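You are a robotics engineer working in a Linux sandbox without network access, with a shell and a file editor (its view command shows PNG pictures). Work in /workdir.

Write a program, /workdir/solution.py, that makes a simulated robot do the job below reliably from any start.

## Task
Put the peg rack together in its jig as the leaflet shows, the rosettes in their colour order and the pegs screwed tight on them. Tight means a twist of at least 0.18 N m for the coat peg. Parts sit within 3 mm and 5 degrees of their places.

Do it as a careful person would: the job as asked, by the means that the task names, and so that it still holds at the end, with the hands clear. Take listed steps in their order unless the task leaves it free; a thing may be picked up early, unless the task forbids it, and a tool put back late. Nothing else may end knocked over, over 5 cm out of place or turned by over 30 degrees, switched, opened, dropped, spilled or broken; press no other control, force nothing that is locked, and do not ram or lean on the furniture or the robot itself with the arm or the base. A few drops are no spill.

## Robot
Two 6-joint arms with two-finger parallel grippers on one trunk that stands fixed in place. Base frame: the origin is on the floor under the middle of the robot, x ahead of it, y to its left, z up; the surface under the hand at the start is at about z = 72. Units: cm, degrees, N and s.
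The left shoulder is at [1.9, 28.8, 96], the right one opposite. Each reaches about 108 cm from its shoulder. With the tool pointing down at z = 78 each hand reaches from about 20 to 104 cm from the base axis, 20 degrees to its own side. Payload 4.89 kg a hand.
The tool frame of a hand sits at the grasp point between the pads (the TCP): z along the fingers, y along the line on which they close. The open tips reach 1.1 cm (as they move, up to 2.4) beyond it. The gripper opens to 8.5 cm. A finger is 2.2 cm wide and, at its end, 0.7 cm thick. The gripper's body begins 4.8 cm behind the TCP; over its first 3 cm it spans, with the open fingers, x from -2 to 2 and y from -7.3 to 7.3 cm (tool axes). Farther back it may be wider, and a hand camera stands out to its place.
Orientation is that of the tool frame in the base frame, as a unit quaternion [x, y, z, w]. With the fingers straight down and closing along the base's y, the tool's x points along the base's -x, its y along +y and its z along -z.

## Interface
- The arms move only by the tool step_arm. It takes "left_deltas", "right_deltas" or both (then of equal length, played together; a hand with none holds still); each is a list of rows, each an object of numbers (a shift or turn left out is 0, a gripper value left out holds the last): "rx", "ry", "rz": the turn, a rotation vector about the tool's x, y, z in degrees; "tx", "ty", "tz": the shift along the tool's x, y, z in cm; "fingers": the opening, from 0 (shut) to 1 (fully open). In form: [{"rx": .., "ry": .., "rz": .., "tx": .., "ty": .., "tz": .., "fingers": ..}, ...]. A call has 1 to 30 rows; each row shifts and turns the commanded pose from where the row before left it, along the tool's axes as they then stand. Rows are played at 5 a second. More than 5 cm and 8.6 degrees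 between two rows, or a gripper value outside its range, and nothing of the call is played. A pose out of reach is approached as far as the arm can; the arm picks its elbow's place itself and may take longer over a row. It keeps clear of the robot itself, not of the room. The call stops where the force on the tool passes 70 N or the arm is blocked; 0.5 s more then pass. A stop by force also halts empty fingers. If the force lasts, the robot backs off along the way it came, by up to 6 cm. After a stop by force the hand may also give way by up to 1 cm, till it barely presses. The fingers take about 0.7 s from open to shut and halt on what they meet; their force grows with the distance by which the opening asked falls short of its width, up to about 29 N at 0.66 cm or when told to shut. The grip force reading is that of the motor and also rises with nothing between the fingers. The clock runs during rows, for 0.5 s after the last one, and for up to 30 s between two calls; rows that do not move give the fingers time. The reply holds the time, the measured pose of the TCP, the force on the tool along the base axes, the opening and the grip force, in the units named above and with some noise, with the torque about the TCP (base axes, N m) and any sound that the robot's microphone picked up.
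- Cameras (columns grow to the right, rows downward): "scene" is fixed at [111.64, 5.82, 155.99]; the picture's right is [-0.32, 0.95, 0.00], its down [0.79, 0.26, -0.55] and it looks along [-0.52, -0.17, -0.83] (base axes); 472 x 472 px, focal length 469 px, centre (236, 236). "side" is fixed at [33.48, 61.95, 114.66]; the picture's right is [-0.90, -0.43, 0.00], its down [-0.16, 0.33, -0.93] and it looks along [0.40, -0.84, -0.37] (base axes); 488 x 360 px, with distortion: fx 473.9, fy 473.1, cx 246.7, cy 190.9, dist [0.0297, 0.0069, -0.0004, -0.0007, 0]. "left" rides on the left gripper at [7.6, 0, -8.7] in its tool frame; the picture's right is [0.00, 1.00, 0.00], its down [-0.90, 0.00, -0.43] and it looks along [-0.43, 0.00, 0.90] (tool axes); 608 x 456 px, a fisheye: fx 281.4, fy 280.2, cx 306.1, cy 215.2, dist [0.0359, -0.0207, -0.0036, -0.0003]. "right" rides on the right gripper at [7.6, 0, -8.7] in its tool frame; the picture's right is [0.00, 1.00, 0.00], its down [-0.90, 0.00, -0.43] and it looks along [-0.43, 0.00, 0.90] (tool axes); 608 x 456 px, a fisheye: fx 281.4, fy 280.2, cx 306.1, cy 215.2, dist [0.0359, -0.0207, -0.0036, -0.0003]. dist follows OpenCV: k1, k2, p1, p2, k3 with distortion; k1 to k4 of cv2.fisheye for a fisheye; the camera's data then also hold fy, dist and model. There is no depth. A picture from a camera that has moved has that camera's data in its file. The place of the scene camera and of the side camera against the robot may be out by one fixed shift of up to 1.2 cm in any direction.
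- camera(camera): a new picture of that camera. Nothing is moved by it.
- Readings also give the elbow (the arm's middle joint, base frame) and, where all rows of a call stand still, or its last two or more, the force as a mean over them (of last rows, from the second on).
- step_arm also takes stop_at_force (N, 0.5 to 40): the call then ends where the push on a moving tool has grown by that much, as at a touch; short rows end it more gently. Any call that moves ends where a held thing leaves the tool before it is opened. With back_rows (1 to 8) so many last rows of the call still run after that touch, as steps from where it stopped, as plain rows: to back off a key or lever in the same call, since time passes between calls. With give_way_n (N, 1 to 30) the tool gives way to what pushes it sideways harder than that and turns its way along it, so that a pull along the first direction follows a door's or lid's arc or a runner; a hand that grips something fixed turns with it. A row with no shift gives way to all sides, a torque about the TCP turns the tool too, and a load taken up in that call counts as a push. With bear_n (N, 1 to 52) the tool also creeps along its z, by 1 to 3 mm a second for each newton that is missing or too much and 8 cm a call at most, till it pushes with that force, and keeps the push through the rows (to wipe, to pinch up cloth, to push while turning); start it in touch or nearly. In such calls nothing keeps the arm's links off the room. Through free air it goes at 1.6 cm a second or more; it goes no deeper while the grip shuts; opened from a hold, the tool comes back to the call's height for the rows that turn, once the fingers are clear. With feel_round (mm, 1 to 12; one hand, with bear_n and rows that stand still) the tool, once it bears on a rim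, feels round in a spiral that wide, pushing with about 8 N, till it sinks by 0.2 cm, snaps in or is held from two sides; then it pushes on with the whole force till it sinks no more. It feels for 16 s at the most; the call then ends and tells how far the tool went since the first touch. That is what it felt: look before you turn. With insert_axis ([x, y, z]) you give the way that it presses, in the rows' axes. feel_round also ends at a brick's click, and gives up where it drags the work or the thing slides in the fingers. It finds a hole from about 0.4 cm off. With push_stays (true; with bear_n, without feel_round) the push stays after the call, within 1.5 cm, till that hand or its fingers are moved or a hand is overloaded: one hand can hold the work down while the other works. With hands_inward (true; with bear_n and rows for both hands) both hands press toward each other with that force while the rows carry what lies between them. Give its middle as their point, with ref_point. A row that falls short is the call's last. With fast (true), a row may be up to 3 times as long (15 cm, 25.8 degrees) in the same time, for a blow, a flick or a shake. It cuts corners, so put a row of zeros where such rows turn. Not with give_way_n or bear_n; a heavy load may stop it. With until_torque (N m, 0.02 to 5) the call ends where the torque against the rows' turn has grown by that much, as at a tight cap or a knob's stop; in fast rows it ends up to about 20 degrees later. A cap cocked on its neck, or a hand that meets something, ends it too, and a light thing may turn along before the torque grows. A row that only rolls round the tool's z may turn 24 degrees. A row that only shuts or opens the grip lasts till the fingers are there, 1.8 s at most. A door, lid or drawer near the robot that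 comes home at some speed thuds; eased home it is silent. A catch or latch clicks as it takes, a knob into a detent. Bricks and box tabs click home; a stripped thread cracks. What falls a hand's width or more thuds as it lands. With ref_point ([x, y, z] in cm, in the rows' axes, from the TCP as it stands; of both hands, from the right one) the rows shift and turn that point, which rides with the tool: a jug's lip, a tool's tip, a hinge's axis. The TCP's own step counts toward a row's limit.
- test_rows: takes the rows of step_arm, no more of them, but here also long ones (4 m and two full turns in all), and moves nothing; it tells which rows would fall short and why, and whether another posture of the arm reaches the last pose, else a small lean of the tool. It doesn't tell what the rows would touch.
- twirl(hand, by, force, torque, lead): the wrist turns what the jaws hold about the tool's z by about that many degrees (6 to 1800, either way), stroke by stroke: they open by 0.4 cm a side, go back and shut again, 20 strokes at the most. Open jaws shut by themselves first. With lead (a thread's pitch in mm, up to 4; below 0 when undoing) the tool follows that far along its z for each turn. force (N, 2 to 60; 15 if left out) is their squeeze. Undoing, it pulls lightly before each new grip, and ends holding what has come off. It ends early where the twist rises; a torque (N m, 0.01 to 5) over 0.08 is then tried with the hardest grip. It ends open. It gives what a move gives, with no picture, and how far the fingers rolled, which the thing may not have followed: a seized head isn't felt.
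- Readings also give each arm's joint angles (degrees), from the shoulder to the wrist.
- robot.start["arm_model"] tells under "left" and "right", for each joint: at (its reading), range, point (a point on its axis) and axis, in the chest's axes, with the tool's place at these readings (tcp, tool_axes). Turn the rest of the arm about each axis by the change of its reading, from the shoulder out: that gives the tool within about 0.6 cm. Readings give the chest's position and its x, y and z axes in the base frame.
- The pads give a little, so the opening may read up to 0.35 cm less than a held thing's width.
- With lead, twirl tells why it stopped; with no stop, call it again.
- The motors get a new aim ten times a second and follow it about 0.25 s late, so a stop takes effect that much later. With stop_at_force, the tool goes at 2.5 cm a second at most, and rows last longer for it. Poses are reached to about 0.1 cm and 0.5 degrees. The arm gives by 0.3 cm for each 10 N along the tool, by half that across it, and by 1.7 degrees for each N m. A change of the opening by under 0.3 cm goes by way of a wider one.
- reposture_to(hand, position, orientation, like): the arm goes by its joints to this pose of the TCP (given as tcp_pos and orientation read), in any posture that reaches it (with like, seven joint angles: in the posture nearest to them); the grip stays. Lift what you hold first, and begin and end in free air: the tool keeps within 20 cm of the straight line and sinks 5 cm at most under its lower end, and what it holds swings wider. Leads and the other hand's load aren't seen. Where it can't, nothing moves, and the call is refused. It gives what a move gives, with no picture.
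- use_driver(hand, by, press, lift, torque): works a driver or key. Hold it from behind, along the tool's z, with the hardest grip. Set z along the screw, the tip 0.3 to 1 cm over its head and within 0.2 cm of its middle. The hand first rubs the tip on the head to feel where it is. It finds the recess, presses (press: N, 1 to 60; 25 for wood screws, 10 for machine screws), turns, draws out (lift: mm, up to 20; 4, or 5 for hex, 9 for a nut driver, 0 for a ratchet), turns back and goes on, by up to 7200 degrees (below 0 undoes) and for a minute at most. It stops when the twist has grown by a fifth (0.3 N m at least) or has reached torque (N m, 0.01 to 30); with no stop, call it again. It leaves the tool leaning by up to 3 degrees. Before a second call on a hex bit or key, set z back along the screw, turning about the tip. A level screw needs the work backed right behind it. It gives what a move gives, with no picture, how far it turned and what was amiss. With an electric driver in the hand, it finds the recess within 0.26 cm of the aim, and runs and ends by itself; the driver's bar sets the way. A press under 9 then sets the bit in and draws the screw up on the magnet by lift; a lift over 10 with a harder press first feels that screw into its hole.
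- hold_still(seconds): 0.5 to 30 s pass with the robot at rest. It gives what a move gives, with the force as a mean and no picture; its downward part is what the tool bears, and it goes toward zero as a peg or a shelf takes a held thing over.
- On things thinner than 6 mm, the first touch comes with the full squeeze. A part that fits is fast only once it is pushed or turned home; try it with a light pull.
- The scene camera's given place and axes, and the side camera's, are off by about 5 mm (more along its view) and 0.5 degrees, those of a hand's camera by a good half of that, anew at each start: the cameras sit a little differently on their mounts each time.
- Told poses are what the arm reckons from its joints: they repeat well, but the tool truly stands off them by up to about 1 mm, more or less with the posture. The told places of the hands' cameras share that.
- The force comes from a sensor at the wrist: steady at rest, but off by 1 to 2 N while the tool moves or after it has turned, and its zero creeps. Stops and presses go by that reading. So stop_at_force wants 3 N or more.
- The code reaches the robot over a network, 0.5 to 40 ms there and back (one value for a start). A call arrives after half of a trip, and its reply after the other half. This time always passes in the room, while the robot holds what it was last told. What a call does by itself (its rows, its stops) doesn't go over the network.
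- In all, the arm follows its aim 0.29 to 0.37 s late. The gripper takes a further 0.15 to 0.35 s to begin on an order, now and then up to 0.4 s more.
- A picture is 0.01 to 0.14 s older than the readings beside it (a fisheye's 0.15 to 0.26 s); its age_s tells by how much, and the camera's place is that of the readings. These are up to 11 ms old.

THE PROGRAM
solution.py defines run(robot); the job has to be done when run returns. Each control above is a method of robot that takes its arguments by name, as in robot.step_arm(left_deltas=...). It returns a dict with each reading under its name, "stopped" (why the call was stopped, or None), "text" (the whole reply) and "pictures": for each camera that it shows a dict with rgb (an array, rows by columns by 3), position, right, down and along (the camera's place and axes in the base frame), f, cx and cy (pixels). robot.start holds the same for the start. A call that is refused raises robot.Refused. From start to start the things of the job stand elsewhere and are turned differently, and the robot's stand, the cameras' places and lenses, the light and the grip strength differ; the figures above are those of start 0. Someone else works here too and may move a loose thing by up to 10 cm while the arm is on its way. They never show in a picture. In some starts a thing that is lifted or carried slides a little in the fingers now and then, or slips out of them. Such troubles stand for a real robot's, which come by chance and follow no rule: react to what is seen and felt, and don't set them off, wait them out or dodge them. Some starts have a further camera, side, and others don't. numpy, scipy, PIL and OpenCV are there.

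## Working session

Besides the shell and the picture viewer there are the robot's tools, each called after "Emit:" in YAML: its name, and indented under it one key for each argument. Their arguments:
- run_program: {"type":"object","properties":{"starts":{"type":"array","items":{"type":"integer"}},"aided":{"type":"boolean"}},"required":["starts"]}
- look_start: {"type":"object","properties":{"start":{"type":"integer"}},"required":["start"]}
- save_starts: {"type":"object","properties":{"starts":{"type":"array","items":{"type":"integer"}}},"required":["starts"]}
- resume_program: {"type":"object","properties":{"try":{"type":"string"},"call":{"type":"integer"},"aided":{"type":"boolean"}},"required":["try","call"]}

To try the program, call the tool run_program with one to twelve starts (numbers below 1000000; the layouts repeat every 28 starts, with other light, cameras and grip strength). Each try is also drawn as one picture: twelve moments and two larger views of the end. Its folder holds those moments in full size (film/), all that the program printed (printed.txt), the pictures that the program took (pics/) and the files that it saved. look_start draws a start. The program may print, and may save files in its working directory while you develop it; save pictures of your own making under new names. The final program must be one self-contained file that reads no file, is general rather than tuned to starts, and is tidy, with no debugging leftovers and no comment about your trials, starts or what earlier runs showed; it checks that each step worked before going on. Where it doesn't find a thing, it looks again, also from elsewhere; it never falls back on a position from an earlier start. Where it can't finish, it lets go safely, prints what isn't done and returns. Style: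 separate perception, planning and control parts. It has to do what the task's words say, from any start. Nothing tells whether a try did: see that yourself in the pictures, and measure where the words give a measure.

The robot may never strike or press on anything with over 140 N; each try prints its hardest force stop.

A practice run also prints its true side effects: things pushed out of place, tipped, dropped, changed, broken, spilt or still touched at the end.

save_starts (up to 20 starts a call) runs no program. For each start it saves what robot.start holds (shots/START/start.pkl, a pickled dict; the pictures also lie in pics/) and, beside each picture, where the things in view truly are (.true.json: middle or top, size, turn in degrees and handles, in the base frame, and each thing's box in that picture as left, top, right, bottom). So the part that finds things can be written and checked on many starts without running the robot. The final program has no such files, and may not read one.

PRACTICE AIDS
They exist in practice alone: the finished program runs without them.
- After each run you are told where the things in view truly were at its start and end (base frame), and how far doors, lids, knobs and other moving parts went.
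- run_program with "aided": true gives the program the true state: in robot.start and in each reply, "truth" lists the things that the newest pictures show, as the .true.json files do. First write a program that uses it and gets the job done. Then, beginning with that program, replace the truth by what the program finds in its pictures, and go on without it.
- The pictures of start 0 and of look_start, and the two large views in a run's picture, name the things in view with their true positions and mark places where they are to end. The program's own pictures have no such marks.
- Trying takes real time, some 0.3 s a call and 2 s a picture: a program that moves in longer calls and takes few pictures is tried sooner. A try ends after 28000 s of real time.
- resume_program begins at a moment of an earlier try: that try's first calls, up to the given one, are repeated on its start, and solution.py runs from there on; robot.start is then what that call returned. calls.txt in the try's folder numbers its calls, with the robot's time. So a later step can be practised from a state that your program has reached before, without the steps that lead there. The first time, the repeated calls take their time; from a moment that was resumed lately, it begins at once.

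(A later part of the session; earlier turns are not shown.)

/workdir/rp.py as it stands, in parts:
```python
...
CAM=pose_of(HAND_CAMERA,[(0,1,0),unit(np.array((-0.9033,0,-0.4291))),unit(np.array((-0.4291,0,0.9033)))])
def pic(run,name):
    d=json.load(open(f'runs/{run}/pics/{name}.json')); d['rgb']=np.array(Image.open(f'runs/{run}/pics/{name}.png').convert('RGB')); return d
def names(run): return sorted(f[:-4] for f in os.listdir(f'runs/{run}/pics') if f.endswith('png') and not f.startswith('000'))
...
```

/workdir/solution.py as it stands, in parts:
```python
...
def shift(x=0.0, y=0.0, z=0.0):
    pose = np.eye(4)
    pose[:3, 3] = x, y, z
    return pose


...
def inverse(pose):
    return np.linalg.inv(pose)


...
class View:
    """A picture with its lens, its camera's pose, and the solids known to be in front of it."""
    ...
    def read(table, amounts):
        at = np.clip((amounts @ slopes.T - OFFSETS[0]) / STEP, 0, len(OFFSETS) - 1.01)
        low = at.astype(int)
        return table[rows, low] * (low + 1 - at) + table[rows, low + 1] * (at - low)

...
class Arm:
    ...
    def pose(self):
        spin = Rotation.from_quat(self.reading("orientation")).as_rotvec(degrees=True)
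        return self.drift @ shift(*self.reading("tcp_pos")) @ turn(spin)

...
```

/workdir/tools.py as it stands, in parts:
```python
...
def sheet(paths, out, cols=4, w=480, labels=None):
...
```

Emit:
run_program:
  starts: [1077,1078,1079,1080,1081,1082,1083,1084]

```text
start 1077: the program ran to its end; ended at 767 s after 378 calls; force stops 0; side effects: none; picture: runs/045_start1077/film.png
truly, at the start (base frame, cm): red rosette middle [84.5, 24.0, 74.3], turned -90.0 degrees; yellow rosette middle [72.5, 24.0, 74.3], turned -90.0 degrees; green rosette middle [90.5, 24.0, 74.3], turned -90.0 degrees; blue rosette middle [78.5, 24.0, 74.3], turned -90.0 degrees; shelf bracket middle [71.5, 6.0, 76.5], turned -90.0 degrees; shelf bracket middle [71.5, -3.0, 76.5], turned -90.0 degrees; shelf bracket middle [71.5, -12.0, 76.5], turned -90.0 degrees; rack shelf middle [93.3, -3.0, 77.1], turned -90.0 degrees; coat peg middle [71.3, -33.4, 75.7], turned -14.0 degrees; coat peg middle [72.8, -25.3, 75.7], turned 80.0 degrees; coat peg middle [95.6, -37.9, 73.2], turned 1.0 degrees; coat peg middle [94.0, -27.4, 75.7], turned 143.0 degrees; sanding block middle [95.0, 36.5, 73.5], turned -2.0 degrees; small scrubbing brush middle [94.5, 44.3, 73.7], turned 2.0 degrees; sponge middle [94.5, 52.2, 73.6]
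truly, at the end (base frame, cm): red rosette middle [80.8, 10.6, 75.1], turned -90.0 degrees; yellow rosette middle [80.7, 2.5, 75.1], turned -91.0 degrees; green rosette middle [80.8, -8.5, 75.1], turned -90.0 degrees; blue rosette middle [80.7, -16.4, 75.1], turned -90.0 degrees; shelf bracket middle [84.8, 15.0, 76.9], turned 0.0 degrees; shelf bracket middle [84.7, -20.9, 76.9], turned 0.0 degrees; shelf bracket middle [84.7, -2.9, 76.9], turned 0.0 degrees; rack shelf middle [87.7, -2.9, 77.5], turned -90.0 degrees; coat peg middle [80.7, 2.5, 78.3], turned -30.0 degrees; coat peg middle [80.7, 10.5, 78.3], turned 65.0 degrees; coat peg middle [80.7, -16.5, 78.3], turned 165.0 degrees; coat peg middle [80.7, -8.5, 78.3], turned -172.0 degrees; sanding block middle [95.0, 36.5, 73.5], turned -2.0 degrees; small scrubbing brush middle [94.5, 44.3, 73.7], turned 2.0 degrees; tin of wax middle [95.5, -53.0, 74.0], turned -90.0 degrees; rack back middle [83.5, -3.0, 74.7], turned -90.0 degrees
truly, parts that move: mist button slides from 0 (shut) to 5 (open) mm: -0 at the start, -0 to -0 on the way, -0 at the end
A peg is screwed on with 0.28 N m.
A peg is screwed on with 0.28 N m.
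A peg is screwed on with 0.28 N m.
A peg is screwed on with 0.28 N m.
The rack is assembled.

start 1078: the program ran to its end; ended at 622 s after 315 calls; force stops 0; side effects: none; picture: runs/045_start1078/film.png
truly, at the start (base frame, cm): red rosette middle [74.5, 39.0, 74.3], turned -90.0 degrees; yellow rosette middle [62.5, 39.0, 74.3], turned -90.0 degrees; green rosette middle [80.5, 39.0, 74.3], turned -90.0 degrees; blue rosette middle [68.5, 39.0, 74.3], turned -90.0 degrees; shelf bracket middle [61.5, 21.0, 76.5], turned -90.0 degrees; shelf bracket middle [61.5, 12.0, 76.5], turned -90.0 degrees; shelf bracket middle [61.5, 3.0, 76.5], turned -90.0 degrees; rack shelf middle [83.3, 12.0, 77.1], turned -90.0 degrees; coat peg middle [82.5, -15.2, 75.7], turned -14.0 degrees; coat peg middle [72.5, -16.6, 75.7], turned 10.0 degrees; coat peg middle [58.3, 4.7, 75.7], turned 4.0 degrees; coat peg middle [82.1, -23.8, 74.8], turned -85.0 degrees; rack back middle [73.5, 12.0, 74.7], turned -90.0 degrees; rack jig middle [71.5, 12.0, 73.3], turned -90.0 degrees; sanding block middle [85.0, 51.5, 73.5], turned -2.0 degrees
truly, at the end (base frame, cm): red rosette middle [70.8, 25.3, 75.1], turned -90.0 degrees; yellow rosette middle [70.7, 17.4, 75.1], turned -90.0 degrees; green rosette middle [70.8, 6.4, 75.1], turned -90.0 degrees; blue rosette middle [70.8, -1.6, 75.1], turned -90.0 degrees; shelf bracket middle [74.8, 29.9, 76.9], turned 0.0 degrees; shelf bracket middle [74.7, 11.9, 76.9], turned 0.0 degrees; shelf bracket middle [74.7, -6.1, 76.9], turned 0.0 degrees; rack shelf middle [77.8, 11.9, 77.5], turned -90.0 degrees; coat peg middle [70.8, 17.4, 78.3], turned -31.0 degrees; coat peg middle [70.8, 25.4, 78.3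], turned -5.0 degrees; coat peg middle [70.8, -1.6, 78.3], turned -11.0 degrees; coat peg middle [70.8, 6.4, 78.3], turned -99.0 degrees; sanding block middle [85.0, 51.5, 73.5], turned -2.0 degrees; small scrubbing brush middle [84.5, 59.3, 73.7], turned 2.0 degrees; tin of wax middle [85.5, -38.0, 74.0], turned -90.0 degrees; rack jig middle [71.5, 11.9, 73.3], turned -90.0 degrees
truly, parts that move: spray cleaner trigger turns from 0 (shut) to 20 (open) degrees: -0 at the start, -0 to -0 on the way, -0 at the end
A peg is screwed on with 0.28 N m.
A peg is screwed on with 0.28 N m.
A peg is screwed on with 0.28 N m.
A peg is screwed on with 0.28 N m.
The rack is assembled.

start 1079: the program ran to its end; ended at 612 s after 312 calls; force stops 0; side effects: none; picture: runs/045_start1079/film.png
truly, at the start (base frame, cm): red rosette middle [74.5, 24.0, 74.3], turned -90.0 degrees; yellow rosette middle [62.5, 24.0, 74.3], turned -90.0 degrees; green rosette middle [80.5, 24.0, 74.3], turned -90.0 degrees; blue rosette middle [68.5, 24.0, 74.3], turned -90.0 degrees; shelf bracket middle [61.5, 6.0, 76.5], turned -90.0 degrees; shelf bracket middle [61.5, -3.0, 76.5], turned -90.0 degrees; shelf bracket middle [61.5, -12.0, 76.5], turned -90.0 degrees; rack shelf middle [83.3, -3.0, 77.1], turned -90.0 degrees; coat peg middle [69.7, -30.8, 75.7], turned -156.0 degrees; coat peg middle [60.3, -24.3, 75.7], turned -8.0 degrees; coat peg middle [74.5, -30.0, 75.7], turned -90.0 degrees; coat peg middle [81.0, -34.5, 75.7], turned 146.0 degrees
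truly, at the end (base frame, cm): red rosette middle [70.8, 10.4, 75.1], turned -90.0 degrees; yellow rosette middle [70.8, 2.5, 75.1], turned -89.0 degrees; green rosette middle [70.9, -8.6, 75.1], turned -90.0 degrees; blue rosette middle [70.9, -16.6, 75.1], turned -89.0 degrees; shelf bracket middle [74.8, 15.0, 76.9], turned 0.0 degrees; shelf bracket middle [74.8, -21.1, 76.9], turned 0.0 degrees; shelf bracket middle [74.8, -3.0, 76.9], turned 0.0 degrees; rack shelf middle [77.8, -3.1, 77.5], turned -90.0 degrees; coat peg middle [70.8, -8.6, 78.3], turned -171.0 degrees; coat peg middle [70.8, 10.4, 78.3], turned -25.0 degrees; coat peg middle [70.8, 2.4, 78.3], turned -108.0 degrees; coat peg middle [70.8, -16.6, 78.3], turned 131.0 degrees; sanding block middle [85.0, 36.5, 73.5], turned -2.0 degrees; small scrubbing brush middle [84.5, 44.3, 73.7], turned 2.0 degrees; tin of wax middle [85.5, -53.0, 74.0], turned -90.0 degrees; rack back middle [73.6, -3.1, 74.7], turned -90.0 degrees
truly, parts that move: mist button slides from 0 (shut) to 5 (open) mm: -0 at the start, -0 to -0 on the way, -0 at the end
A peg is screwed on with 0.28 N m.
A peg is screwed on with 0.28 N m.
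A peg is screwed on with 0.28 N m.
A peg is screwed on with 0.28 N m.
The rack is assembled.

start 1080: the program ran to its end; ended at 662 s after 321 calls; force stops 0; side effects: none; picture: runs/045_start1080/film.png
truly, at the start (base frame, cm): red rosette middle [79.5, 34.0, 74.3], turned -90.0 degrees; yellow rosette middle [67.5, 34.0, 74.3], turned -90.0 degrees; green rosette middle [85.5, 34.0, 74.3], turned -90.0 degrees; blue rosette middle [73.5, 34.0, 74.3], turned -90.0 degrees; shelf bracket middle [66.5, 16.0, 76.5], turned -90.0 degrees; shelf bracket middle [66.5, 7.0, 76.5], turned -90.0 degrees; shelf bracket middle [66.5, -2.0, 76.5], turned -90.0 degrees; rack shelf middle [88.3, 7.0, 77.1], turned -90.0 degrees; coat peg middle [79.5, -21.1, 75.7], turned 27.0 degrees; coat peg middle [86.8, -21.1, 75.7], turned -60.0 degrees; coat peg middle [66.3, -14.3, 75.7], turned -8.0 degrees; coat peg middle [88.1, -29.5, 74.8], turned 111.0 degrees; rack back middle [78.5, 7.0, 74.7], turned -90.0 degrees; rack jig middle [76.5, 7.0, 73.3], turned -90.0 degrees; sanding block middle [90.0, 46.5, 73.5], turned -2.0 degrees; small scrubbing brush middle [89.5, 54.3, 73.7], turned 2.0 degrees
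truly, at the end (base frame, cm): red rosette middle [75.8, 20.4, 75.1], turned -90.0 degrees; yellow rosette middle [75.8, 12.4, 75.1], turned -90.0 degrees; green rosette middle [75.8, 1.4, 75.1], turned -90.0 degrees; blue rosette middle [75.8, -6.6, 75.1], turned -90.0 degrees; shelf bracket middle [79.7, 24.9, 76.9], turned 0.0 degrees; shelf bracket middle [79.8, 6.9, 76.9], turned 0.0 degrees; shelf bracket middle [79.7, -11.1, 76.9], turned 0.0 degrees; rack shelf middle [82.7, 7.0, 77.5], turned -90.0 degrees; coat peg middle [75.8, 12.4, 78.3], turned 13.0 degrees; coat peg middle [75.7, 1.4, 78.3], turned -72.0 degrees; coat peg middle [75.8, 20.4, 78.3], turned -25.0 degrees; coat peg middle [75.7, -6.6, 78.3], turned 96.0 degrees; sanding block middle [90.0, 46.5, 73.5], turned -2.0 degrees; small scrubbing brush middle [89.5, 54.3, 73.7], turned 2.0 degrees; tin of wax middle [90.5, -43.0, 74.0], turned -90.0 degrees; rack back middle [78.5, 6.9, 74.7], turned -90.0 degrees
truly, parts that move: mist button slides from 0 (shut) to 5 (open) mm: -0 at the start, -0 to -0 on the way, -0 at the end
A peg is screwed on with 0.26 N m.
A peg is screwed on with 0.26 N m.
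A peg is screwed on with 0.26 N m.
A peg is screwed on with 0.28 N m.
The rack is assembled.

start 1081: the program ran to its end; ended at 639 s after 325 calls; force stops 0; side effects: none; picture: runs/045_start1081/film.png
truly, at the start (base frame, cm): red rosette middle [69.5, 34.0, 74.3], turned -90.0 degrees; yellow rosette middle [57.5, 34.0, 74.3], turned -90.0 degrees; green rosette middle [75.5, 34.0, 74.3], turned -90.0 degrees; blue rosette middle [63.5, 34.0, 74.3], turned -90.0 degrees; shelf bracket middle [56.5, 16.0, 76.5], turned -90.0 degrees; shelf bracket middle [56.5, 7.0, 76.5], turned -90.0 degrees; shelf bracket middle [56.5, -2.0, 76.5], turned -90.0 degrees; rack shelf middle [78.3, 7.0, 77.1], turned -90.0 degrees; coat peg middle [53.3, -23.2, 75.7], turned 64.0 degrees; coat peg middle [60.7, -17.0, 75.7], turned 6.0 degrees; coat peg middle [56.0, -14.2, 75.7], turned 179.0 degrees; coat peg middle [76.0, -17.9, 75.7], turned 19.0 degrees; sanding block middle [80.0, 46.5, 73.5], turned -2.0 degrees; rack back middle [68.5, 7.0, 74.7], turned -90.0 degrees; rack jig middle [66.5, 7.0, 73.3], turned -90.0 degrees; small scrubbing brush middle [79.5, 54.3, 73.7], turned 2.0 degrees
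truly, at the end (base frame, cm): red rosette middle [65.7, 20.6, 75.1], turned -90.0 degrees; yellow rosette middle [65.7, 12.6, 75.1], turned -90.0 degrees; green rosette middle [65.7, 1.6, 75.1], turned -90.0 degrees; blue rosette middle [65.7, -6.4, 75.1], turned -90.0 degrees; shelf bracket middle [69.7, 25.1, 76.9], turned 0.0 degrees; shelf bracket middle [69.8, 7.1, 76.9], turned 0.0 degrees; shelf bracket middle [69.7, -10.9, 76.9], turned 0.0 degrees; rack shelf middle [72.7, 7.1, 77.5], turned -90.0 degrees; coat peg middle [65.7, -6.4, 78.3], turned 47.0 degrees; coat peg middle [65.7, 12.6, 78.3], turned -10.0 degrees; coat peg middle [65.7, 20.6, 78.3], turned 161.0 degrees; coat peg middle [65.7, 1.6, 78.3], turned -25.0 degrees; sanding block middle [80.0, 46.5, 73.5], turned -2.0 degrees; small scrubbing brush middle [79.5, 54.3, 73.7], turned 2.0 degrees; tin of wax middle [80.5, -43.0, 74.0], turned -90.0 degrees; rack back middle [68.5, 7.1, 74.7], turned -90.0 degrees
A peg is screwed on with 0.28 N m.
A peg is screwed on with 0.28 N m.
A peg is screwed on with 0.28 N m.
A peg is screwed on with 0.28 N m.
Trouble: the bracket slipped out of the fingers.
The rack is assembled.

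start 1082: the program ran to its end; ended at 624 s after 306 calls; force stops 0; side effects: none; picture: runs/045_start1082/film.png
truly, at the start (base frame, cm): red rosette middle [69.5, 39.0, 74.3], turned -90.0 degrees; yellow rosette middle [57.5, 39.0, 74.3], turned -90.0 degrees; green rosette middle [75.5, 39.0, 74.3], turned -90.0 degrees; blue rosette middle [63.5, 39.0, 74.3], turned -90.0 degrees; shelf bracket middle [56.5, 21.0, 76.5], turned -90.0 degrees; shelf bracket middle [56.5, 12.0, 76.5], turned -90.0 degrees; shelf bracket middle [56.5, 3.0, 76.5], turned -90.0 degrees; rack shelf middle [78.3, 12.0, 77.1], turned -90.0 degrees; coat peg middle [55.2, -19.5, 75.7], turned -175.0 degrees; coat peg middle [60.5, -18.0, 75.7], turned 77.0 degrees; coat peg middle [53.6, -4.4, 75.7], turned -156.0 degrees; coat peg middle [77.1, -19.6, 75.7], turned -31.0 degrees; rack back middle [68.5, 12.0, 74.7], turned -90.0 degrees; rack jig middle [66.5, 12.0, 73.3], turned -90.0 degrees
truly, at the end (base frame, cm): red rosette middle [65.7, 25.4, 75.1], turned -90.0 degrees; yellow rosette middle [65.7, 17.4, 75.1], turned -90.0 degrees; green rosette middle [65.8, 6.4, 75.1], turned -90.0 degrees; blue rosette middle [65.7, -1.5, 75.1], turned -90.0 degrees; shelf bracket middle [69.7, 29.9, 76.9], turned 0.0 degrees; shelf bracket middle [69.7, 12.0, 76.9], turned 0.0 degrees; shelf bracket middle [69.8, -6.1, 76.9], turned 0.0 degrees; rack shelf middle [72.7, 12.0, 77.5], turned -90.0 degrees; coat peg middle [65.7, 6.5, 78.3], turned 171.0 degrees; coat peg middle [65.7, 17.5, 78.3], turned 61.0 degrees; coat peg middle [65.7, 25.5, 78.3], turned 173.0 degrees; coat peg middle [65.7, -1.5, 78.3], turned -45.0 degrees; sanding block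 middle [80.0, 51.5, 73.5], turned -2.0 degrees; small scrubbing brush middle [79.5, 59.3, 73.7], turned 2.0 degrees; tin of wax middle [80.5, -38.0, 74.0], turned -90.0 degrees; rack back middle [68.5, 12.0, 74.7], turned -90.0 degrees
A peg is screwed on with 0.28 N m.
A peg is screwed on with 0.28 N m.
A peg is screwed on with 0.28 N m.
A peg is screwed on with 0.28 N m.
The rack is assembled.

start 1083: the program ran to its end; ended at 715 s after 344 calls; force stops 0; side effects: none; picture: runs/045_start1083/film.png
truly, at the start (base frame, cm): red rosette middle [74.5, 34.0, 74.3], turned -90.0 degrees; yellow rosette middle [62.5, 34.0, 74.3], turned -90.0 degrees; green rosette middle [80.5, 34.0, 74.3], turned -90.0 degrees; blue rosette middle [68.5, 34.0, 74.3], turned -90.0 degrees; shelf bracket middle [61.5, 16.0, 76.5], turned -90.0 degrees; shelf bracket middle [61.5, 7.0, 76.5], turned -90.0 degrees; shelf bracket middle [61.5, -2.0, 76.5], turned -90.0 degrees; rack shelf middle [83.3, 7.0, 77.1], turned -90.0 degrees; coat peg middle [75.3, -24.7, 75.7], turned 35.0 degrees; coat peg middle [64.2, -23.8, 75.7], turned -91.0 degrees; coat peg middle [63.1, -17.0, 75.7], turned 23.0 degrees; coat peg middle [84.2, -20.6, 75.7], turned -172.0 degrees; sanding block middle [85.0, 46.5, 73.5], turned -2.0 degrees; small scrubbing brush middle [84.5, 54.3, 73.7], turned 2.0 degrees; rack back middle [73.5, 7.0, 74.7], turned -90.0 degrees; rack jig middle [71.5, 7.0, 73.3], turned -90.0 degrees
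truly, at the end (base frame, cm): red rosette middle [70.9, 20.6, 75.1], turned -90.0 degrees; yellow rosette middle [70.8, 12.5, 75.1], turned -90.0 degrees; green rosette middle [70.8, 1.5, 75.1], turned -90.0 degrees; blue rosette middle [70.9, -6.4, 75.1], turned -90.0 degrees; shelf bracket middle [74.8, 25.0, 76.9], turned 0.0 degrees; shelf bracket middle [74.8, 7.0, 76.9], turned 0.0 degrees; shelf bracket middle [74.8, -10.9, 76.9], turned 0.0 degrees; rack shelf middle [77.8, 7.0, 77.5], turned -90.0 degrees; coat peg middle [70.8, -6.5, 78.3], turned 18.0 degrees; coat peg middle [70.8, 1.5, 78.3], turned -108.0 degrees; coat peg middle [70.8, 20.5, 78.3], turned 7.0 degrees; coat peg middle [70.8, 12.5, 78.3], turned 171.0 degrees; sanding block middle [85.0, 46.5, 73.5], turned -2.0 degrees; small scrubbing brush middle [84.5, 54.3, 73.7], turned 2.0 degrees; tin of wax middle [85.5, -43.0, 74.0], turned -90.0 degrees; rack back middle [73.6, 7.0, 74.7], turned -90.0 degrees
A peg is screwed on with 0.24 N m.
A peg is screwed on with 0.24 N m.
A peg is screwed on with 0.24 N m.
A peg is screwed on with 0.24 N m.
The rack is assembled.

start 1084: the program ran to its end; ended at 946 s after 449 calls; force stops 0; side effects: none; picture: runs/045_start1084/film.png
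truly, at the start (base frame, cm): red rosette middle [84.5, 19.0, 74.3], turned -90.0 degrees; yellow rosette middle [72.5, 19.0, 74.3], turned -90.0 degrees; green rosette middle [90.5, 19.0, 74.3], turned -90.0 degrees; blue rosette middle [78.5, 19.0, 74.3], turned -90.0 degrees; shelf bracket middle [71.5, 1.0, 76.5], turned -90.0 degrees; shelf bracket middle [71.5, -8.0, 76.5], turned -90.0 degrees; shelf bracket middle [71.5, -17.0, 76.5], turned -90.0 degrees; rack shelf middle [93.3, -8.0, 77.1], turned -90.0 degrees; coat peg middle [72.2, -31.6, 75.7], turned -132.0 degrees; coat peg middle [88.6, -42.8, 73.2], turned -144.0 degrees; coat peg middle [70.5, -25.5, 75.7], turned 26.0 degrees; coat peg middle [90.5, -35.0, 75.7], turned -90.0 degrees; sanding block middle [95.0, 31.5, 73.5], turned -2.0 degrees; small scrubbing brush middle [94.5, 39.3, 73.7], turned 2.0 degrees; sponge middle [94.5, 47.2, 73.6]; rack back middle [83.5, -8.0, 74.7], turned -90.0 degrees
truly, at the end (base frame, cm): red rosette middle [80.9, 5.4, 75.1], turned -90.0 degrees; yellow rosette middle [80.8, -2.6, 75.1], turned -90.0 degrees; green rosette middle [80.8, -13.7, 75.1], turned -90.0 degrees; blue rosette middle [80.8, -21.6, 75.1], turned -90.0 degrees; shelf bracket middle [84.8, 9.9, 76.9], turned 0.0 degrees; shelf bracket middle [84.8, -26.1, 76.9], turned 0.0 degrees; shelf bracket middle [84.8, -8.1, 76.9], turned 0.0 degrees; rack shelf middle [87.8, -8.1, 77.5], turned -90.0 degrees; coat peg middle [80.8, -2.6, 78.3], turned -147.0 degrees; coat peg middle [80.8, -21.6, 78.3], turned 92.0 degrees; coat peg middle [80.8, 5.4, 78.3], turned -20.0 degrees; coat peg middle [80.8, -13.6, 78.3], turned -105.0 degrees; sanding block middle [95.0, 31.5, 73.5],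 turned -2.0 degrees; small scrubbing brush middle [94.5, 39.3, 73.7], turned 2.0 degrees; tin of wax middle [95.5, -58.0, 74.0], turned -90.0 degrees; rack jig middle [81.6, -8.1, 73.3], turned -90.0 degrees
A peg is screwed on with 0.20 N m.
A peg is screwed on with 0.20 N m.
A peg is screwed on with 0.20 N m.
A peg is screwed on with 0.20 N m.
The rack is assembled.
```

Emit:
run_program:
  starts: [1085,1086,1087,1090,1095,1096,1101,1102]

```text
start 1085: the program ran to its end; ended at 747 s after 368 calls; force stops 0; side effects: none; picture: runs/046_start1085/film.png
truly, at the start (base frame, cm): red rosette middle [69.5, 19.0, 74.3], turned -90.0 degrees; yellow rosette middle [57.5, 19.0, 74.3], turned -90.0 degrees; green rosette middle [75.5, 19.0, 74.3], turned -90.0 degrees; blue rosette middle [63.5, 19.0, 74.3], turned -90.0 degrees; shelf bracket middle [56.5, 1.0, 76.5], turned -90.0 degrees; shelf bracket middle [56.5, -8.0, 76.5], turned -90.0 degrees; shelf bracket middle [56.5, -17.0, 76.5], turned -90.0 degrees; rack shelf middle [78.3, -8.0, 77.1], turned -90.0 degrees; coat peg middle [61.3, -34.0, 75.7], turned -170.0 degrees; coat peg middle [52.1, -12.1, 74.8], turned -149.0 degrees; coat peg middle [62.4, -42.8, 73.2], turned 178.0 degrees; coat peg middle [77.7, -31.6, 75.7], turned 6.0 degrees; rack back middle [68.5, -8.0, 74.7], turned -90.0 degrees; rack jig middle [66.5, -8.0, 73.3], turned -90.0 degrees; sanding block middle [80.0, 31.5, 73.5], turned -2.0 degrees; small scrubbing brush middle [79.5, 39.3, 73.7], turned 2.0 degrees
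truly, at the end (base frame, cm): red rosette middle [65.7, 5.6, 75.1], turned -90.0 degrees; yellow rosette middle [65.7, -2.4, 75.1], turned -90.0 degrees; green rosette middle [65.7, -13.4, 75.1], turned -90.0 degrees; blue rosette middle [65.7, -21.4, 75.1], turned -90.0 degrees; shelf bracket middle [69.7, 10.1, 76.9], turned 0.0 degrees; shelf bracket middle [69.7, -25.9, 76.9], turned 0.0 degrees; shelf bracket middle [69.7, -7.9, 76.9], turned 0.0 degrees; rack shelf middle [72.7, -7.9, 77.5], turned -90.0 degrees; coat peg middle [65.7, -2.4, 78.3], turned 176.0 degrees; coat peg middle [65.7, 5.6, 78.3], turned -166.0 degrees; coat peg middle [65.7, -21.4, 78.3], turned 47.0 degrees; coat peg middle [65.7, -13.4, 78.3], turned -71.0 degrees; sanding block middle [80.0, 31.5, 73.5], turned -2.0 degrees; small scrubbing brush middle [79.5, 39.3, 73.7], turned 2.0 degrees; tin of wax middle [80.5, -58.0, 74.0], turned -90.0 degrees; rack back middle [68.5, -7.9, 74.7], turned -90.0 degrees
truly, parts that move: mist button slides from 0 (shut) to 5 (open) mm: -0 at the start, -0 to -0 on the way, -0 at the end
A peg is screwed on with 0.20 N m.
A peg is screwed on with 0.26 N m.
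A peg is screwed on with 0.20 N m.
A peg is screwed on with 0.24 N m.
The rack is assembled.

start 1086: the program ran to its end; ended at 750 s after 379 calls; force stops 0; side effects: none; picture: runs/046_start1086/film.png
truly, at the start (base frame, cm): red rosette middle [64.5, 34.0, 74.3], turned -90.0 degrees; yellow rosette middle [52.5, 34.0, 74.3], turned -90.0 degrees; green rosette middle [70.5, 34.0, 74.3], turned -90.0 degrees; blue rosette middle [58.5, 34.0, 74.3], turned -90.0 degrees; shelf bracket middle [51.5, 16.0, 76.5], turned -90.0 degrees; shelf bracket middle [51.5, 7.0, 76.5], turned -90.0 degrees; shelf bracket middle [51.5, -2.0, 76.5], turned -90.0 degrees; rack shelf middle [73.3, 7.0, 77.1], turned -90.0 degrees; coat peg middle [50.9, -15.4, 75.7], turned 76.0 degrees; coat peg middle [53.5, -20.9, 75.7], turned 38.0 degrees; coat peg middle [65.7, -23.6, 75.7], turned -32.0 degrees; coat peg middle [79.2, -11.7, 74.8], turned -2.0 degrees; rack back middle [63.5, 7.0, 74.7], turned -90.0 degrees; rack jig middle [61.5, 7.0, 73.3], turned -90.0 degrees; sanding block middle [75.0, 46.5, 73.5], turned -2.0 degrees; small scrubbing brush middle [74.5, 54.3, 73.7], turned 2.0 degrees
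truly, at the end (base frame, cm): red rosette middle [60.7, 20.6, 75.1], turned -90.0 degrees; yellow rosette middle [60.6, 12.5, 75.1], turned -90.0 degrees; green rosette middle [60.7, 1.6, 75.1], turned -90.0 degrees; blue rosette middle [60.7, -6.4, 75.1], turned -94.0 degrees; shelf bracket middle [64.7, 25.1, 76.9], turned 1.0 degrees; shelf bracket middle [64.6, -10.9, 76.9], turned 0.0 degrees; shelf bracket middle [64.7, 7.1, 76.9], turned 0.0 degrees; rack shelf middle [67.6, 7.1, 77.5], turned -90.0 degrees; coat peg middle [60.7, 20.6, 78.3], turned 75.0 degrees; coat peg middle [60.7, 1.6, 78.3], turned 24.0 degrees; coat peg middle [60.6, -6.4, 78.3], turned -46.0 degrees; coat peg middle [60.7, 12.6, 78.3], turned -17.0 degrees; sanding block middle [75.0, 46.5, 73.5], turned -2.0 degrees; small scrubbing brush middle [74.5, 54.3, 73.7], turned 2.0 degrees; rack back middle [63.5, 7.1, 74.7], turned -90.0 degrees; rack jig middle [61.4, 7.1, 73.3], turned -90.0 degrees
Trouble: the blue rosette does not go into its place.
A peg is screwed on with 0.28 N m.
A peg is screwed on with 0.28 N m.
A peg is screwed on with 0.26 N m.
A peg is screwed on with 0.28 N m.
The rack is assembled.

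start 1087: the program ran to its end; ended at 619 s after 311 calls; force stops 0; side effects: none; picture: runs/046_start1087/film.png
truly, at the start (base frame, cm): red rosette middle [69.5, 29.0, 74.3], turned -90.0 degrees; yellow rosette middle [57.5, 29.0, 74.3], turned -90.0 degrees; green rosette middle [75.5, 29.0, 74.3], turned -90.0 degrees; blue rosette middle [63.5, 29.0, 74.3], turned -90.0 degrees; shelf bracket middle [56.5, 11.0, 76.5], turned -90.0 degrees; shelf bracket middle [56.5, 2.0, 76.5], turned -90.0 degrees; shelf bracket middle [56.5, -7.0, 76.5], turned -90.0 degrees; rack shelf middle [78.3, 2.0, 77.1], turned -90.0 degrees; coat peg middle [54.8, -24.2, 75.7], turned 59.0 degrees; coat peg middle [56.6, -31.0, 74.8], turned -50.0 degrees; coat peg middle [59.5, -13.3, 75.7], turned -72.0 degrees; coat peg middle [75.0, -36.4, 74.8], turned 148.0 degrees; rack back middle [68.5, 2.0, 74.7], turned -90.0 degrees; rack jig middle [66.5, 2.0, 73.3], turned -90.0 degrees; sanding block middle [80.0, 41.5, 73.5], turned -2.0 degrees; rack leaflet middle [91.2, 14.5, 86.2], turned -89.0 degrees
truly, at the end (base frame, cm): red rosette middle [65.7, 15.5, 75.1], turned -90.0 degrees; yellow rosette middle [65.6, 7.5, 75.1], turned -89.0 degrees; green rosette middle [65.7, -3.5, 75.1], turned -89.0 degrees; blue rosette middle [65.7, -11.5, 75.1], turned -90.0 degrees; shelf bracket middle [69.7, 20.0, 76.9], turned 0.0 degrees; shelf bracket middle [69.7, -16.0, 76.9], turned 0.0 degrees; shelf bracket middle [69.7, 2.0, 76.9], turned 0.0 degrees; rack shelf middle [72.6, 2.0, 77.5], turned -90.0 degrees; coat peg middle [65.7, 7.5, 78.3], turned 46.0 degrees; coat peg middle [65.7, -3.5, 78.3], turned -65.0 degrees; coat peg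 middle [65.7, 15.5, 78.3], turned -57.0 degrees; coat peg middle [65.7, -11.5, 78.3], turned 133.0 degrees; sanding block middle [80.0, 41.5, 73.5], turned -2.0 degrees; small scrubbing brush middle [79.5, 49.3, 73.7], turned 2.0 degrees; tin of wax middle [80.5, -48.0, 74.0], turned -90.0 degrees; rack back middle [68.5, 2.0, 74.7], turned -90.0 degrees
truly, parts that move: mist button slides from 0 (shut) to 5 (open) mm: -0 at the start, -0 to -0 on the way, -0 at the end
A peg is screwed on with 0.26 N m.
A peg is screwed on with 0.26 N m.
A peg is screwed on with 0.28 N m.
A peg is screwed on with 0.28 N m.
The rack is assembled.

start 1090: the program ran to its end; ended at 700 s after 329 calls; force stops 0; side effects: none; picture: runs/046_start1090/film.png
truly, at the start (base frame, cm): red rosette middle [64.5, 24.0, 74.3], turned -90.0 degrees; yellow rosette middle [52.5, 24.0, 74.3], turned -90.0 degrees; green rosette middle [70.5, 24.0, 74.3], turned -90.0 degrees; blue rosette middle [58.5, 24.0, 74.3], turned -90.0 degrees; shelf bracket middle [51.5, 6.0, 76.5], turned -90.0 degrees; shelf bracket middle [51.5, -3.0, 76.5], turned -90.0 degrees; shelf bracket middle [51.5, -12.0, 76.5], turned -90.0 degrees; rack shelf middle [73.3, -3.0, 77.1], turned -90.0 degrees; coat peg middle [59.0, -32.7, 75.7], turned 70.0 degrees; coat peg middle [47.0, -24.1, 74.8], turned 121.0 degrees; coat peg middle [66.2, -37.1, 73.5], turned -12.0 degrees; coat peg middle [72.4, -27.7, 75.7], turned -80.0 degrees; sanding block middle [75.0, 36.5, 73.5], turned -2.0 degrees; tin of wax middle [75.5, -53.0, 74.0], turned -90.0 degrees; spray cleaner trigger middle [92.5, -55.0, 90.0], turned to -0.0 degrees (shut 0.0, open 20.0); small scrubbing brush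 middle [74.5, 44.3, 73.7], turned 2.0 degrees
truly, at the end (base frame, cm): red rosette middle [60.7, 10.4, 75.1], turned -90.0 degrees; yellow rosette middle [60.8, 2.5, 75.1], turned -91.0 degrees; green rosette middle [60.8, -8.5, 75.1], turned -90.0 degrees; blue rosette middle [60.8, -16.6, 75.1], turned -90.0 degrees; shelf bracket middle [64.7, 15.0, 76.9], turned 0.0 degrees; shelf bracket middle [64.7, -21.0, 76.9], turned 0.0 degrees; shelf bracket middle [64.7, -3.0, 76.9], turned 0.0 degrees; rack shelf middle [67.7, -3.0, 77.5], turned -90.0 degrees; coat peg middle [60.7, 2.5, 78.3], turned 52.0 degrees; coat peg middle [60.7, 10.5, 78.3], turned 104.0 degrees; coat peg middle [60.8, -16.5, 78.3], turned -67.0 degrees; coat peg middle [60.7, -8.5, 78.3], turned -141.0 degrees; sanding block middle [75.0, 36.5, 73.5], turned -2.0 degrees; small scrubbing brush middle [74.5, 44.3, 73.7], turned 2.0 degrees; tin of wax middle [75.5, -53.0, 74.0], turned -90.0 degrees; rack back middle [63.5, -3.0, 74.7], turned -90.0 degrees
truly, parts that move: spray cleaner trigger turns from 0 (shut) to 20 (open) degrees: -0 at the start, -0 to -0 on the way, -0 at the end; mist button slides from 0 (shut) to 5 (open) mm: -0 at the start, -0 to -0 on the way, -0 at the end
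A peg is screwed on with 0.28 N m.
A peg is screwed on with 0.28 N m.
A peg is screwed on with 0.28 N m.
A peg is screwed on with 0.28 N m.
The rack is assembled.

start 1095: the program ran to its end; ended at 667 s after 337 calls; force stops 0; side effects: none; picture: runs/046_start1095/film.png
truly, at the start (base frame, cm): red rosette middle [84.5, 29.0, 74.3], turned -90.0 degrees; yellow rosette middle [72.5, 29.0, 74.3], turned -90.0 degrees; green rosette middle [90.5, 29.0, 74.3], turned -90.0 degrees; blue rosette middle [78.5, 29.0, 74.3], turned -90.0 degrees; shelf bracket middle [71.5, 11.0, 76.5], turned -90.0 degrees; shelf bracket middle [71.5, 2.0, 76.5], turned -90.0 degrees; shelf bracket middle [71.5, -7.0, 76.5], turned -90.0 degrees; rack shelf middle [93.3, 2.0, 77.1], turned -90.0 degrees; coat peg middle [73.8, -18.3, 75.7], turned 55.0 degrees; coat peg middle [84.4, -30.9, 74.8], turned -131.0 degrees; coat peg middle [90.6, -26.9, 75.7], turned 60.0 degrees; coat peg middle [91.1, -36.0, 74.8], turned 67.0 degrees
truly, at the end (base frame, cm): red rosette middle [80.8, 15.5, 75.1], turned -90.0 degrees; yellow rosette middle [80.8, 7.6, 75.1], turned -90.0 degrees; green rosette middle [80.7, -3.5, 75.1], turned -90.0 degrees; blue rosette middle [80.6, -11.5, 75.1], turned -90.0 degrees; shelf bracket middle [84.7, 20.0, 76.9], turned 0.0 degrees; shelf bracket middle [84.7, 2.0, 76.9], turned 0.0 degrees; shelf bracket middle [84.7, -16.0, 76.9], turned 0.0 degrees; rack shelf middle [87.6, 2.0, 77.5], turned -90.0 degrees; coat peg middle [80.7, 15.5, 78.3], turned 39.0 degrees; coat peg middle [80.7, -3.5, 78.3], turned -146.0 degrees; coat peg middle [80.7, 7.5, 78.3], turned 44.0 degrees; coat peg middle [80.7, -11.5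, 78.3], turned 52.0 degrees; sanding block middle [95.0, 41.5, 73.5], turned -2.0 degrees; small scrubbing brush middle [94.5, 49.3, 73.7], turned 2.0 degrees; tin of wax middle [95.5, -48.0, 74.0], turned -90.0 degrees; rack back middle [83.5, 2.0, 74.7], turned -90.0 degrees
A peg is screwed on with 0.26 N m.
A peg is screwed on with 0.28 N m.
A peg is screwed on with 0.28 N m.
A peg is screwed on with 0.28 N m.
The rack is assembled.

start 1096: the program ran to its end; ended at 643 s after 304 calls; force stops 0; side effects: none; picture: runs/046_start1096/film.png
truly, at the start (base frame, cm): red rosette middle [79.5, 29.0, 74.3], turned -90.0 degrees; yellow rosette middle [67.5, 29.0, 74.3], turned -90.0 degrees; green rosette middle [85.5, 29.0, 74.3], turned -90.0 degrees; blue rosette middle [73.5, 29.0, 74.3], turned -90.0 degrees; shelf bracket middle [66.5, 11.0, 76.5], turned -90.0 degrees; shelf bracket middle [66.5, 2.0, 76.5], turned -90.0 degrees; shelf bracket middle [66.5, -7.0, 76.5], turned -90.0 degrees; rack shelf middle [88.3, 2.0, 77.1], turned -90.0 degrees; coat peg middle [63.5, -20.7, 75.7], turned -72.0 degrees; coat peg middle [74.8, -21.2, 75.7], turned -153.0 degrees; coat peg middle [84.4, -24.8, 75.7], turned 16.0 degrees; coat peg middle [88.8, -34.6, 74.8], turned 70.0 degrees; rack jig middle [76.5, 2.0, 73.3], turned -90.0 degrees; rack back middle [78.5, 2.0, 74.7], turned -90.0 degrees; sanding block middle [90.0, 41.5, 73.5], turned -2.0 degrees; small scrubbing brush middle [89.5, 49.3, 73.7], turned 2.0 degrees
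truly, at the end (base frame, cm): red rosette middle [75.8, 15.5, 75.1], turned -90.0 degrees; yellow rosette middle [75.7, 7.6, 75.1], turned -89.0 degrees; green rosette middle [75.6, -3.5, 75.1], turned -90.0 degrees; blue rosette middle [75.7, -11.4, 75.1], turned -90.0 degrees; shelf bracket middle [79.7, 20.0, 76.9], turned -1.0 degrees; shelf bracket middle [79.7, 2.1, 76.9], turned 0.0 degrees; shelf bracket middle [79.7, -16.0, 76.9], turned 0.0 degrees; rack shelf middle [82.7, 2.1, 77.5], turned -90.0 degrees; coat peg middle [75.7, 15.6, 78.3], turned -88.0 degrees; coat peg middle [75.7, 7.6, 78.3], turned -170.0 degrees; coat peg middle [75.7, -3.4, 78.3], turned 1.0 degrees; coat peg middle [75.7, -11.4, 78.3], turned 49.0 degrees; sanding block middle [90.0, 41.5, 73.5], turned -2.0 degrees; small scrubbing brush middle [89.5, 49.3, 73.7], turned 2.0 degrees; rack back middle [78.5, 2.1, 74.7], turned -90.0 degrees; rack jig middle [76.5, 2.0, 73.3], turned -90.0 degrees
truly, parts that move: mist button slides from 0 (shut) to 5 (open) mm: -0 at the start, -0 to -0 on the way, -0 at the end
A peg is screwed on with 0.28 N m.
A peg is screwed on with 0.28 N m.
A peg is screwed on with 0.28 N m.
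A peg is screwed on with 0.28 N m.
The rack is assembled.

start 1101: the program ran to its end; ended at 675 s after 329 calls; force stops 0; side effects: none; picture: runs/046_start1101/film.png
truly, at the start (base frame, cm): red rosette middle [74.5, 29.0, 74.3], turned -90.0 degrees; yellow rosette middle [62.5, 29.0, 74.3], turned -90.0 degrees; green rosette middle [80.5, 29.0, 74.3], turned -90.0 degrees; blue rosette middle [68.5, 29.0, 74.3], turned -90.0 degrees; shelf bracket middle [61.5, 11.0, 76.5], turned -90.0 degrees; shelf bracket middle [61.5, 2.0, 76.5], turned -90.0 degrees; shelf bracket middle [61.5, -7.0, 76.5], turned -90.0 degrees; rack shelf middle [83.3, 2.0, 77.1], turned -90.0 degrees; coat peg middle [61.8, -32.9, 73.2], turned 6.0 degrees; coat peg middle [64.0, -15.9, 75.7], turned 10.0 degrees; coat peg middle [80.8, -21.6, 75.7], turned -180.0 degrees; coat peg middle [91.8, -22.1, 74.8], turned -19.0 degrees; sanding block middle [85.0, 41.5, 73.5], turned -2.0 degrees; small scrubbing brush middle [84.5, 49.3, 73.7], turned 2.0 degrees; rack back middle [73.5, 2.0, 74.7], turned -90.0 degrees; rack jig middle [71.5, 2.0, 73.3], turned -90.0 degrees
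truly, at the end (base frame, cm): red rosette middle [70.7, 15.6, 75.1], turned -92.0 degrees; yellow rosette middle [70.8, 7.5, 75.1], turned -91.0 degrees; green rosette middle [70.7, -3.5, 75.1], turned -90.0 degrees; blue rosette middle [70.7, -11.5, 75.1], turned -90.0 degrees; shelf bracket middle [74.7, 20.0, 76.9], turned 0.0 degrees; shelf bracket middle [74.7, -16.0, 76.9], turned 0.0 degrees; shelf bracket middle [74.8, 2.0, 76.9], turned 1.0 degrees; rack shelf middle [77.7, 2.1, 77.5], turned -90.0 degrees; coat peg middle [70.8, -11.5, 78.3], turned -123.0 degrees; coat peg middle [70.7, 15.5, 78.3], turned 12.0 degrees; coat peg middle [70.7, 7.5, 78.3], turned 135.0 degrees; coat peg middle [70.8, -3.5, 78.3], turned -36.0 degrees; sanding block middle [85.0, 41.5, 73.5], turned -2.0 degrees; small scrubbing brush middle [84.5, 49.3, 73.7], turned 2.0 degrees; tin of wax middle [85.5, -48.0, 74.0], turned -90.0 degrees; rack back middle [73.6, 2.0, 74.7], turned -90.0 degrees
truly, parts that move: mist button slides from 0 (shut) to 5 (open) mm: -0 at the start, -0 to -0 on the way, -0 at the end
A peg is screwed on with 0.28 N m.
A peg is screwed on with 0.26 N m.
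A peg is screwed on with 0.28 N m.
A peg is screwed on with 0.28 N m.
The rack is assembled.

start 1102: the program ran to its end; ended at 655 s after 337 calls; force stops 0; side effects: none; picture: runs/046_start1102/film.png
truly, at the start (base frame, cm): red rosette middle [69.5, 24.0, 74.3], turned -90.0 degrees; yellow rosette middle [57.5, 24.0, 74.3], turned -90.0 degrees; green rosette middle [75.5, 24.0, 74.3], turned -90.0 degrees; blue rosette middle [63.5, 24.0, 74.3], turned -90.0 degrees; shelf bracket middle [56.5, 6.0, 76.5], turned -90.0 degrees; shelf bracket middle [56.5, -3.0, 76.5], turned -90.0 degrees; shelf bracket middle [56.5, -12.0, 76.5], turned -90.0 degrees; rack shelf middle [78.3, -3.0, 77.1], turned -90.0 degrees; coat peg middle [71.5, -37.8, 73.2], turned 6.0 degrees; coat peg middle [61.2, -34.8, 75.7], turned 16.0 degrees; coat peg middle [57.6, -22.0, 75.7], turned 73.0 degrees; coat peg middle [79.0, -39.5, 74.8], turned 146.0 degrees; rack back middle [68.5, -3.0, 74.7], turned -90.0 degrees; rack jig middle [66.5, -3.0, 73.3], turned -90.0 degrees; tin of wax middle [80.5, -53.0, 74.0], turned -90.0 degrees
truly, at the end (base frame, cm): red rosette middle [65.7, 10.6, 75.1], turned -92.0 degrees; yellow rosette middle [65.8, 2.6, 75.1], turned -90.0 degrees; green rosette middle [65.8, -8.5, 75.1], turned -90.0 degrees; blue rosette middle [65.8, -16.4, 75.1], turned -90.0 degrees; shelf bracket middle [69.7, 15.1, 76.9], turned 0.0 degrees; shelf bracket middle [69.8, -21.0, 76.9], turned 0.0 degrees; shelf bracket middle [69.7, -2.9, 76.9], turned 0.0 degrees; rack shelf middle [72.7, -2.9, 77.5], turned -90.0 degrees; coat peg middle [65.7, -16.4, 78.3], turned -122.0 degrees; coat peg middle [65.7, 2.6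, 78.3], turned 1.0 degrees; coat peg middle [65.7, 10.6, 78.3], turned 59.0 degrees; coat peg middle [65.7, -8.4, 78.3], turned 132.0 degrees; sanding block middle [80.0, 36.5, 73.5], turned -2.0 degrees; small scrubbing brush middle [79.5, 44.3, 73.7], turned 2.0 degrees; rack back middle [68.5, -2.9, 74.7], turned -90.0 degrees; tin of wax middle [80.5, -53.0, 74.0], turned -90.0 degrees
truly, parts that move: spray cleaner trigger turns from 0 (shut) to 20 (open) degrees: -0 at the start, -0 to -0 on the way, -0 at the end
A peg is screwed on with 0.28 N m.
A peg is screwed on with 0.28 N m.
A peg is screwed on with 0.28 N m.
A peg is screwed on with 0.28 N m.
The rack is assembled.
```

View /workdir/runs/045_start1081/film.png

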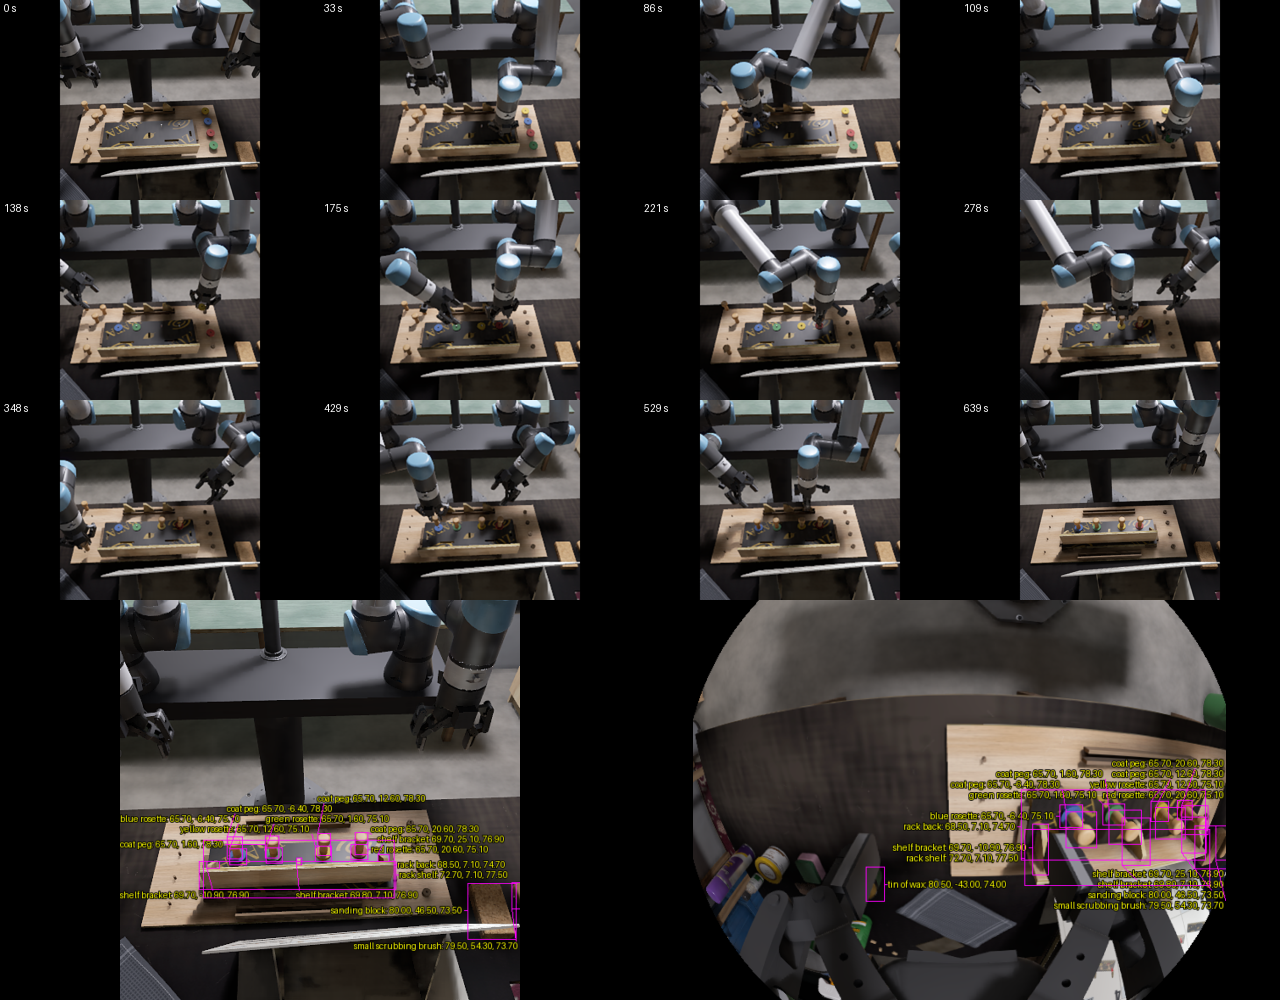

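```bash
cd /workdir && cmp solution.py runs/046_start1086/solution.py && cmp solution.py runs/045_start1077/solution.py && echo same; grep -cE "note\(|DEV|open\(|truth" solution.py; python3 - <<'E'
exec(open('rp.py').read())
run='046_start1086'
L=[l.split() for l in open(f'runs/{run}/calls.txt')]
N=names(run); k=0; prev=0
rack=shift(63.5,7,74.7); show=[]
for l in L:
    n,t=int(l[0]),float(l[1])
    if l[3]=='camera':
        if 22<n<75:
            T=inverse(rack)@View(pic(run,N[k])).pose@inverse(CAM); show.append(N[k])
            print('\n',n,N[k],T[:3,3].round(2),T[:3,2].round(2),end=' | ')
        k+=1
    elif 22<n<75: print(f'{n}:{t-prev:.1f}',end=' ')
    prev=t
show=show[:9]
sheet([f'runs/{run}/pics/{n}.png' for n in show],'tmp/s1086.png',3,560,show)
E
```

```text
same
0
23:2.6 24:2.6 
 25 031_left [-4.88 27.16  6.78] [-0. -0. -1.] | 26:1.3 27:1.8 28:2.0 29:1.2 30:2.3 31:4.0 32:1.4 
 33 041_left [ -2.6  -13.45   5.52] [ 0. -0. -1.] | 
 34 042_right [ -7.78 -31.5   11.98] [ 0.15  0.57 -0.81] | 35:1.7 36:1.2 37:1.3 
 38 047_left [ -2.52 -13.54   4.76] [-0.03  0.01 -1.  ] | 
 39 048_right [ -7.63 -31.81  12.08] [ 0.15  0.57 -0.81] | 40:1.1 41:2.2 42:1.7 43:5.9 44:1.0 45:1.6 46:1.3 47:1.2 
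 48 058_left [ -2.49 -13.56   4.84] [-0.04  0.01 -1.  ] | 
 49 059_right [ -7.65 -31.91  12.03] [ 0.15  0.57 -0.81] | 50:1.2 51:2.3 52:1.6 53:5.3 54:1.0 55:1.7 56:1.2 57:1.3 
 58 070_left [ -2.51 -13.52   4.76] [-0.03  0.   -1.  ] | 
 59 071_right [ -7.64 -31.68  12.03] [ 0.15  0.57 -0.81] | 60:1.0 61:1.5 62:1.6 63:9.5 64:1.0 65:2.2 66:2.6 67:1.3 68:0.8 69:3.5 
 70 085_left [-9.06 30.07 17.04] [ 0.01 -0.   -1.  ] | 
 71 086_right [ -9.09 -29.87  17.1 ] [ 0.  0. -1.] | 72:3.1 
 73 088_left [ 0.06 22.06 14.99] [-0. -0. -1.] | 
 74 089_right [ -0.04 -21.94  14.91] [ 0. -0. -1.] | 
```

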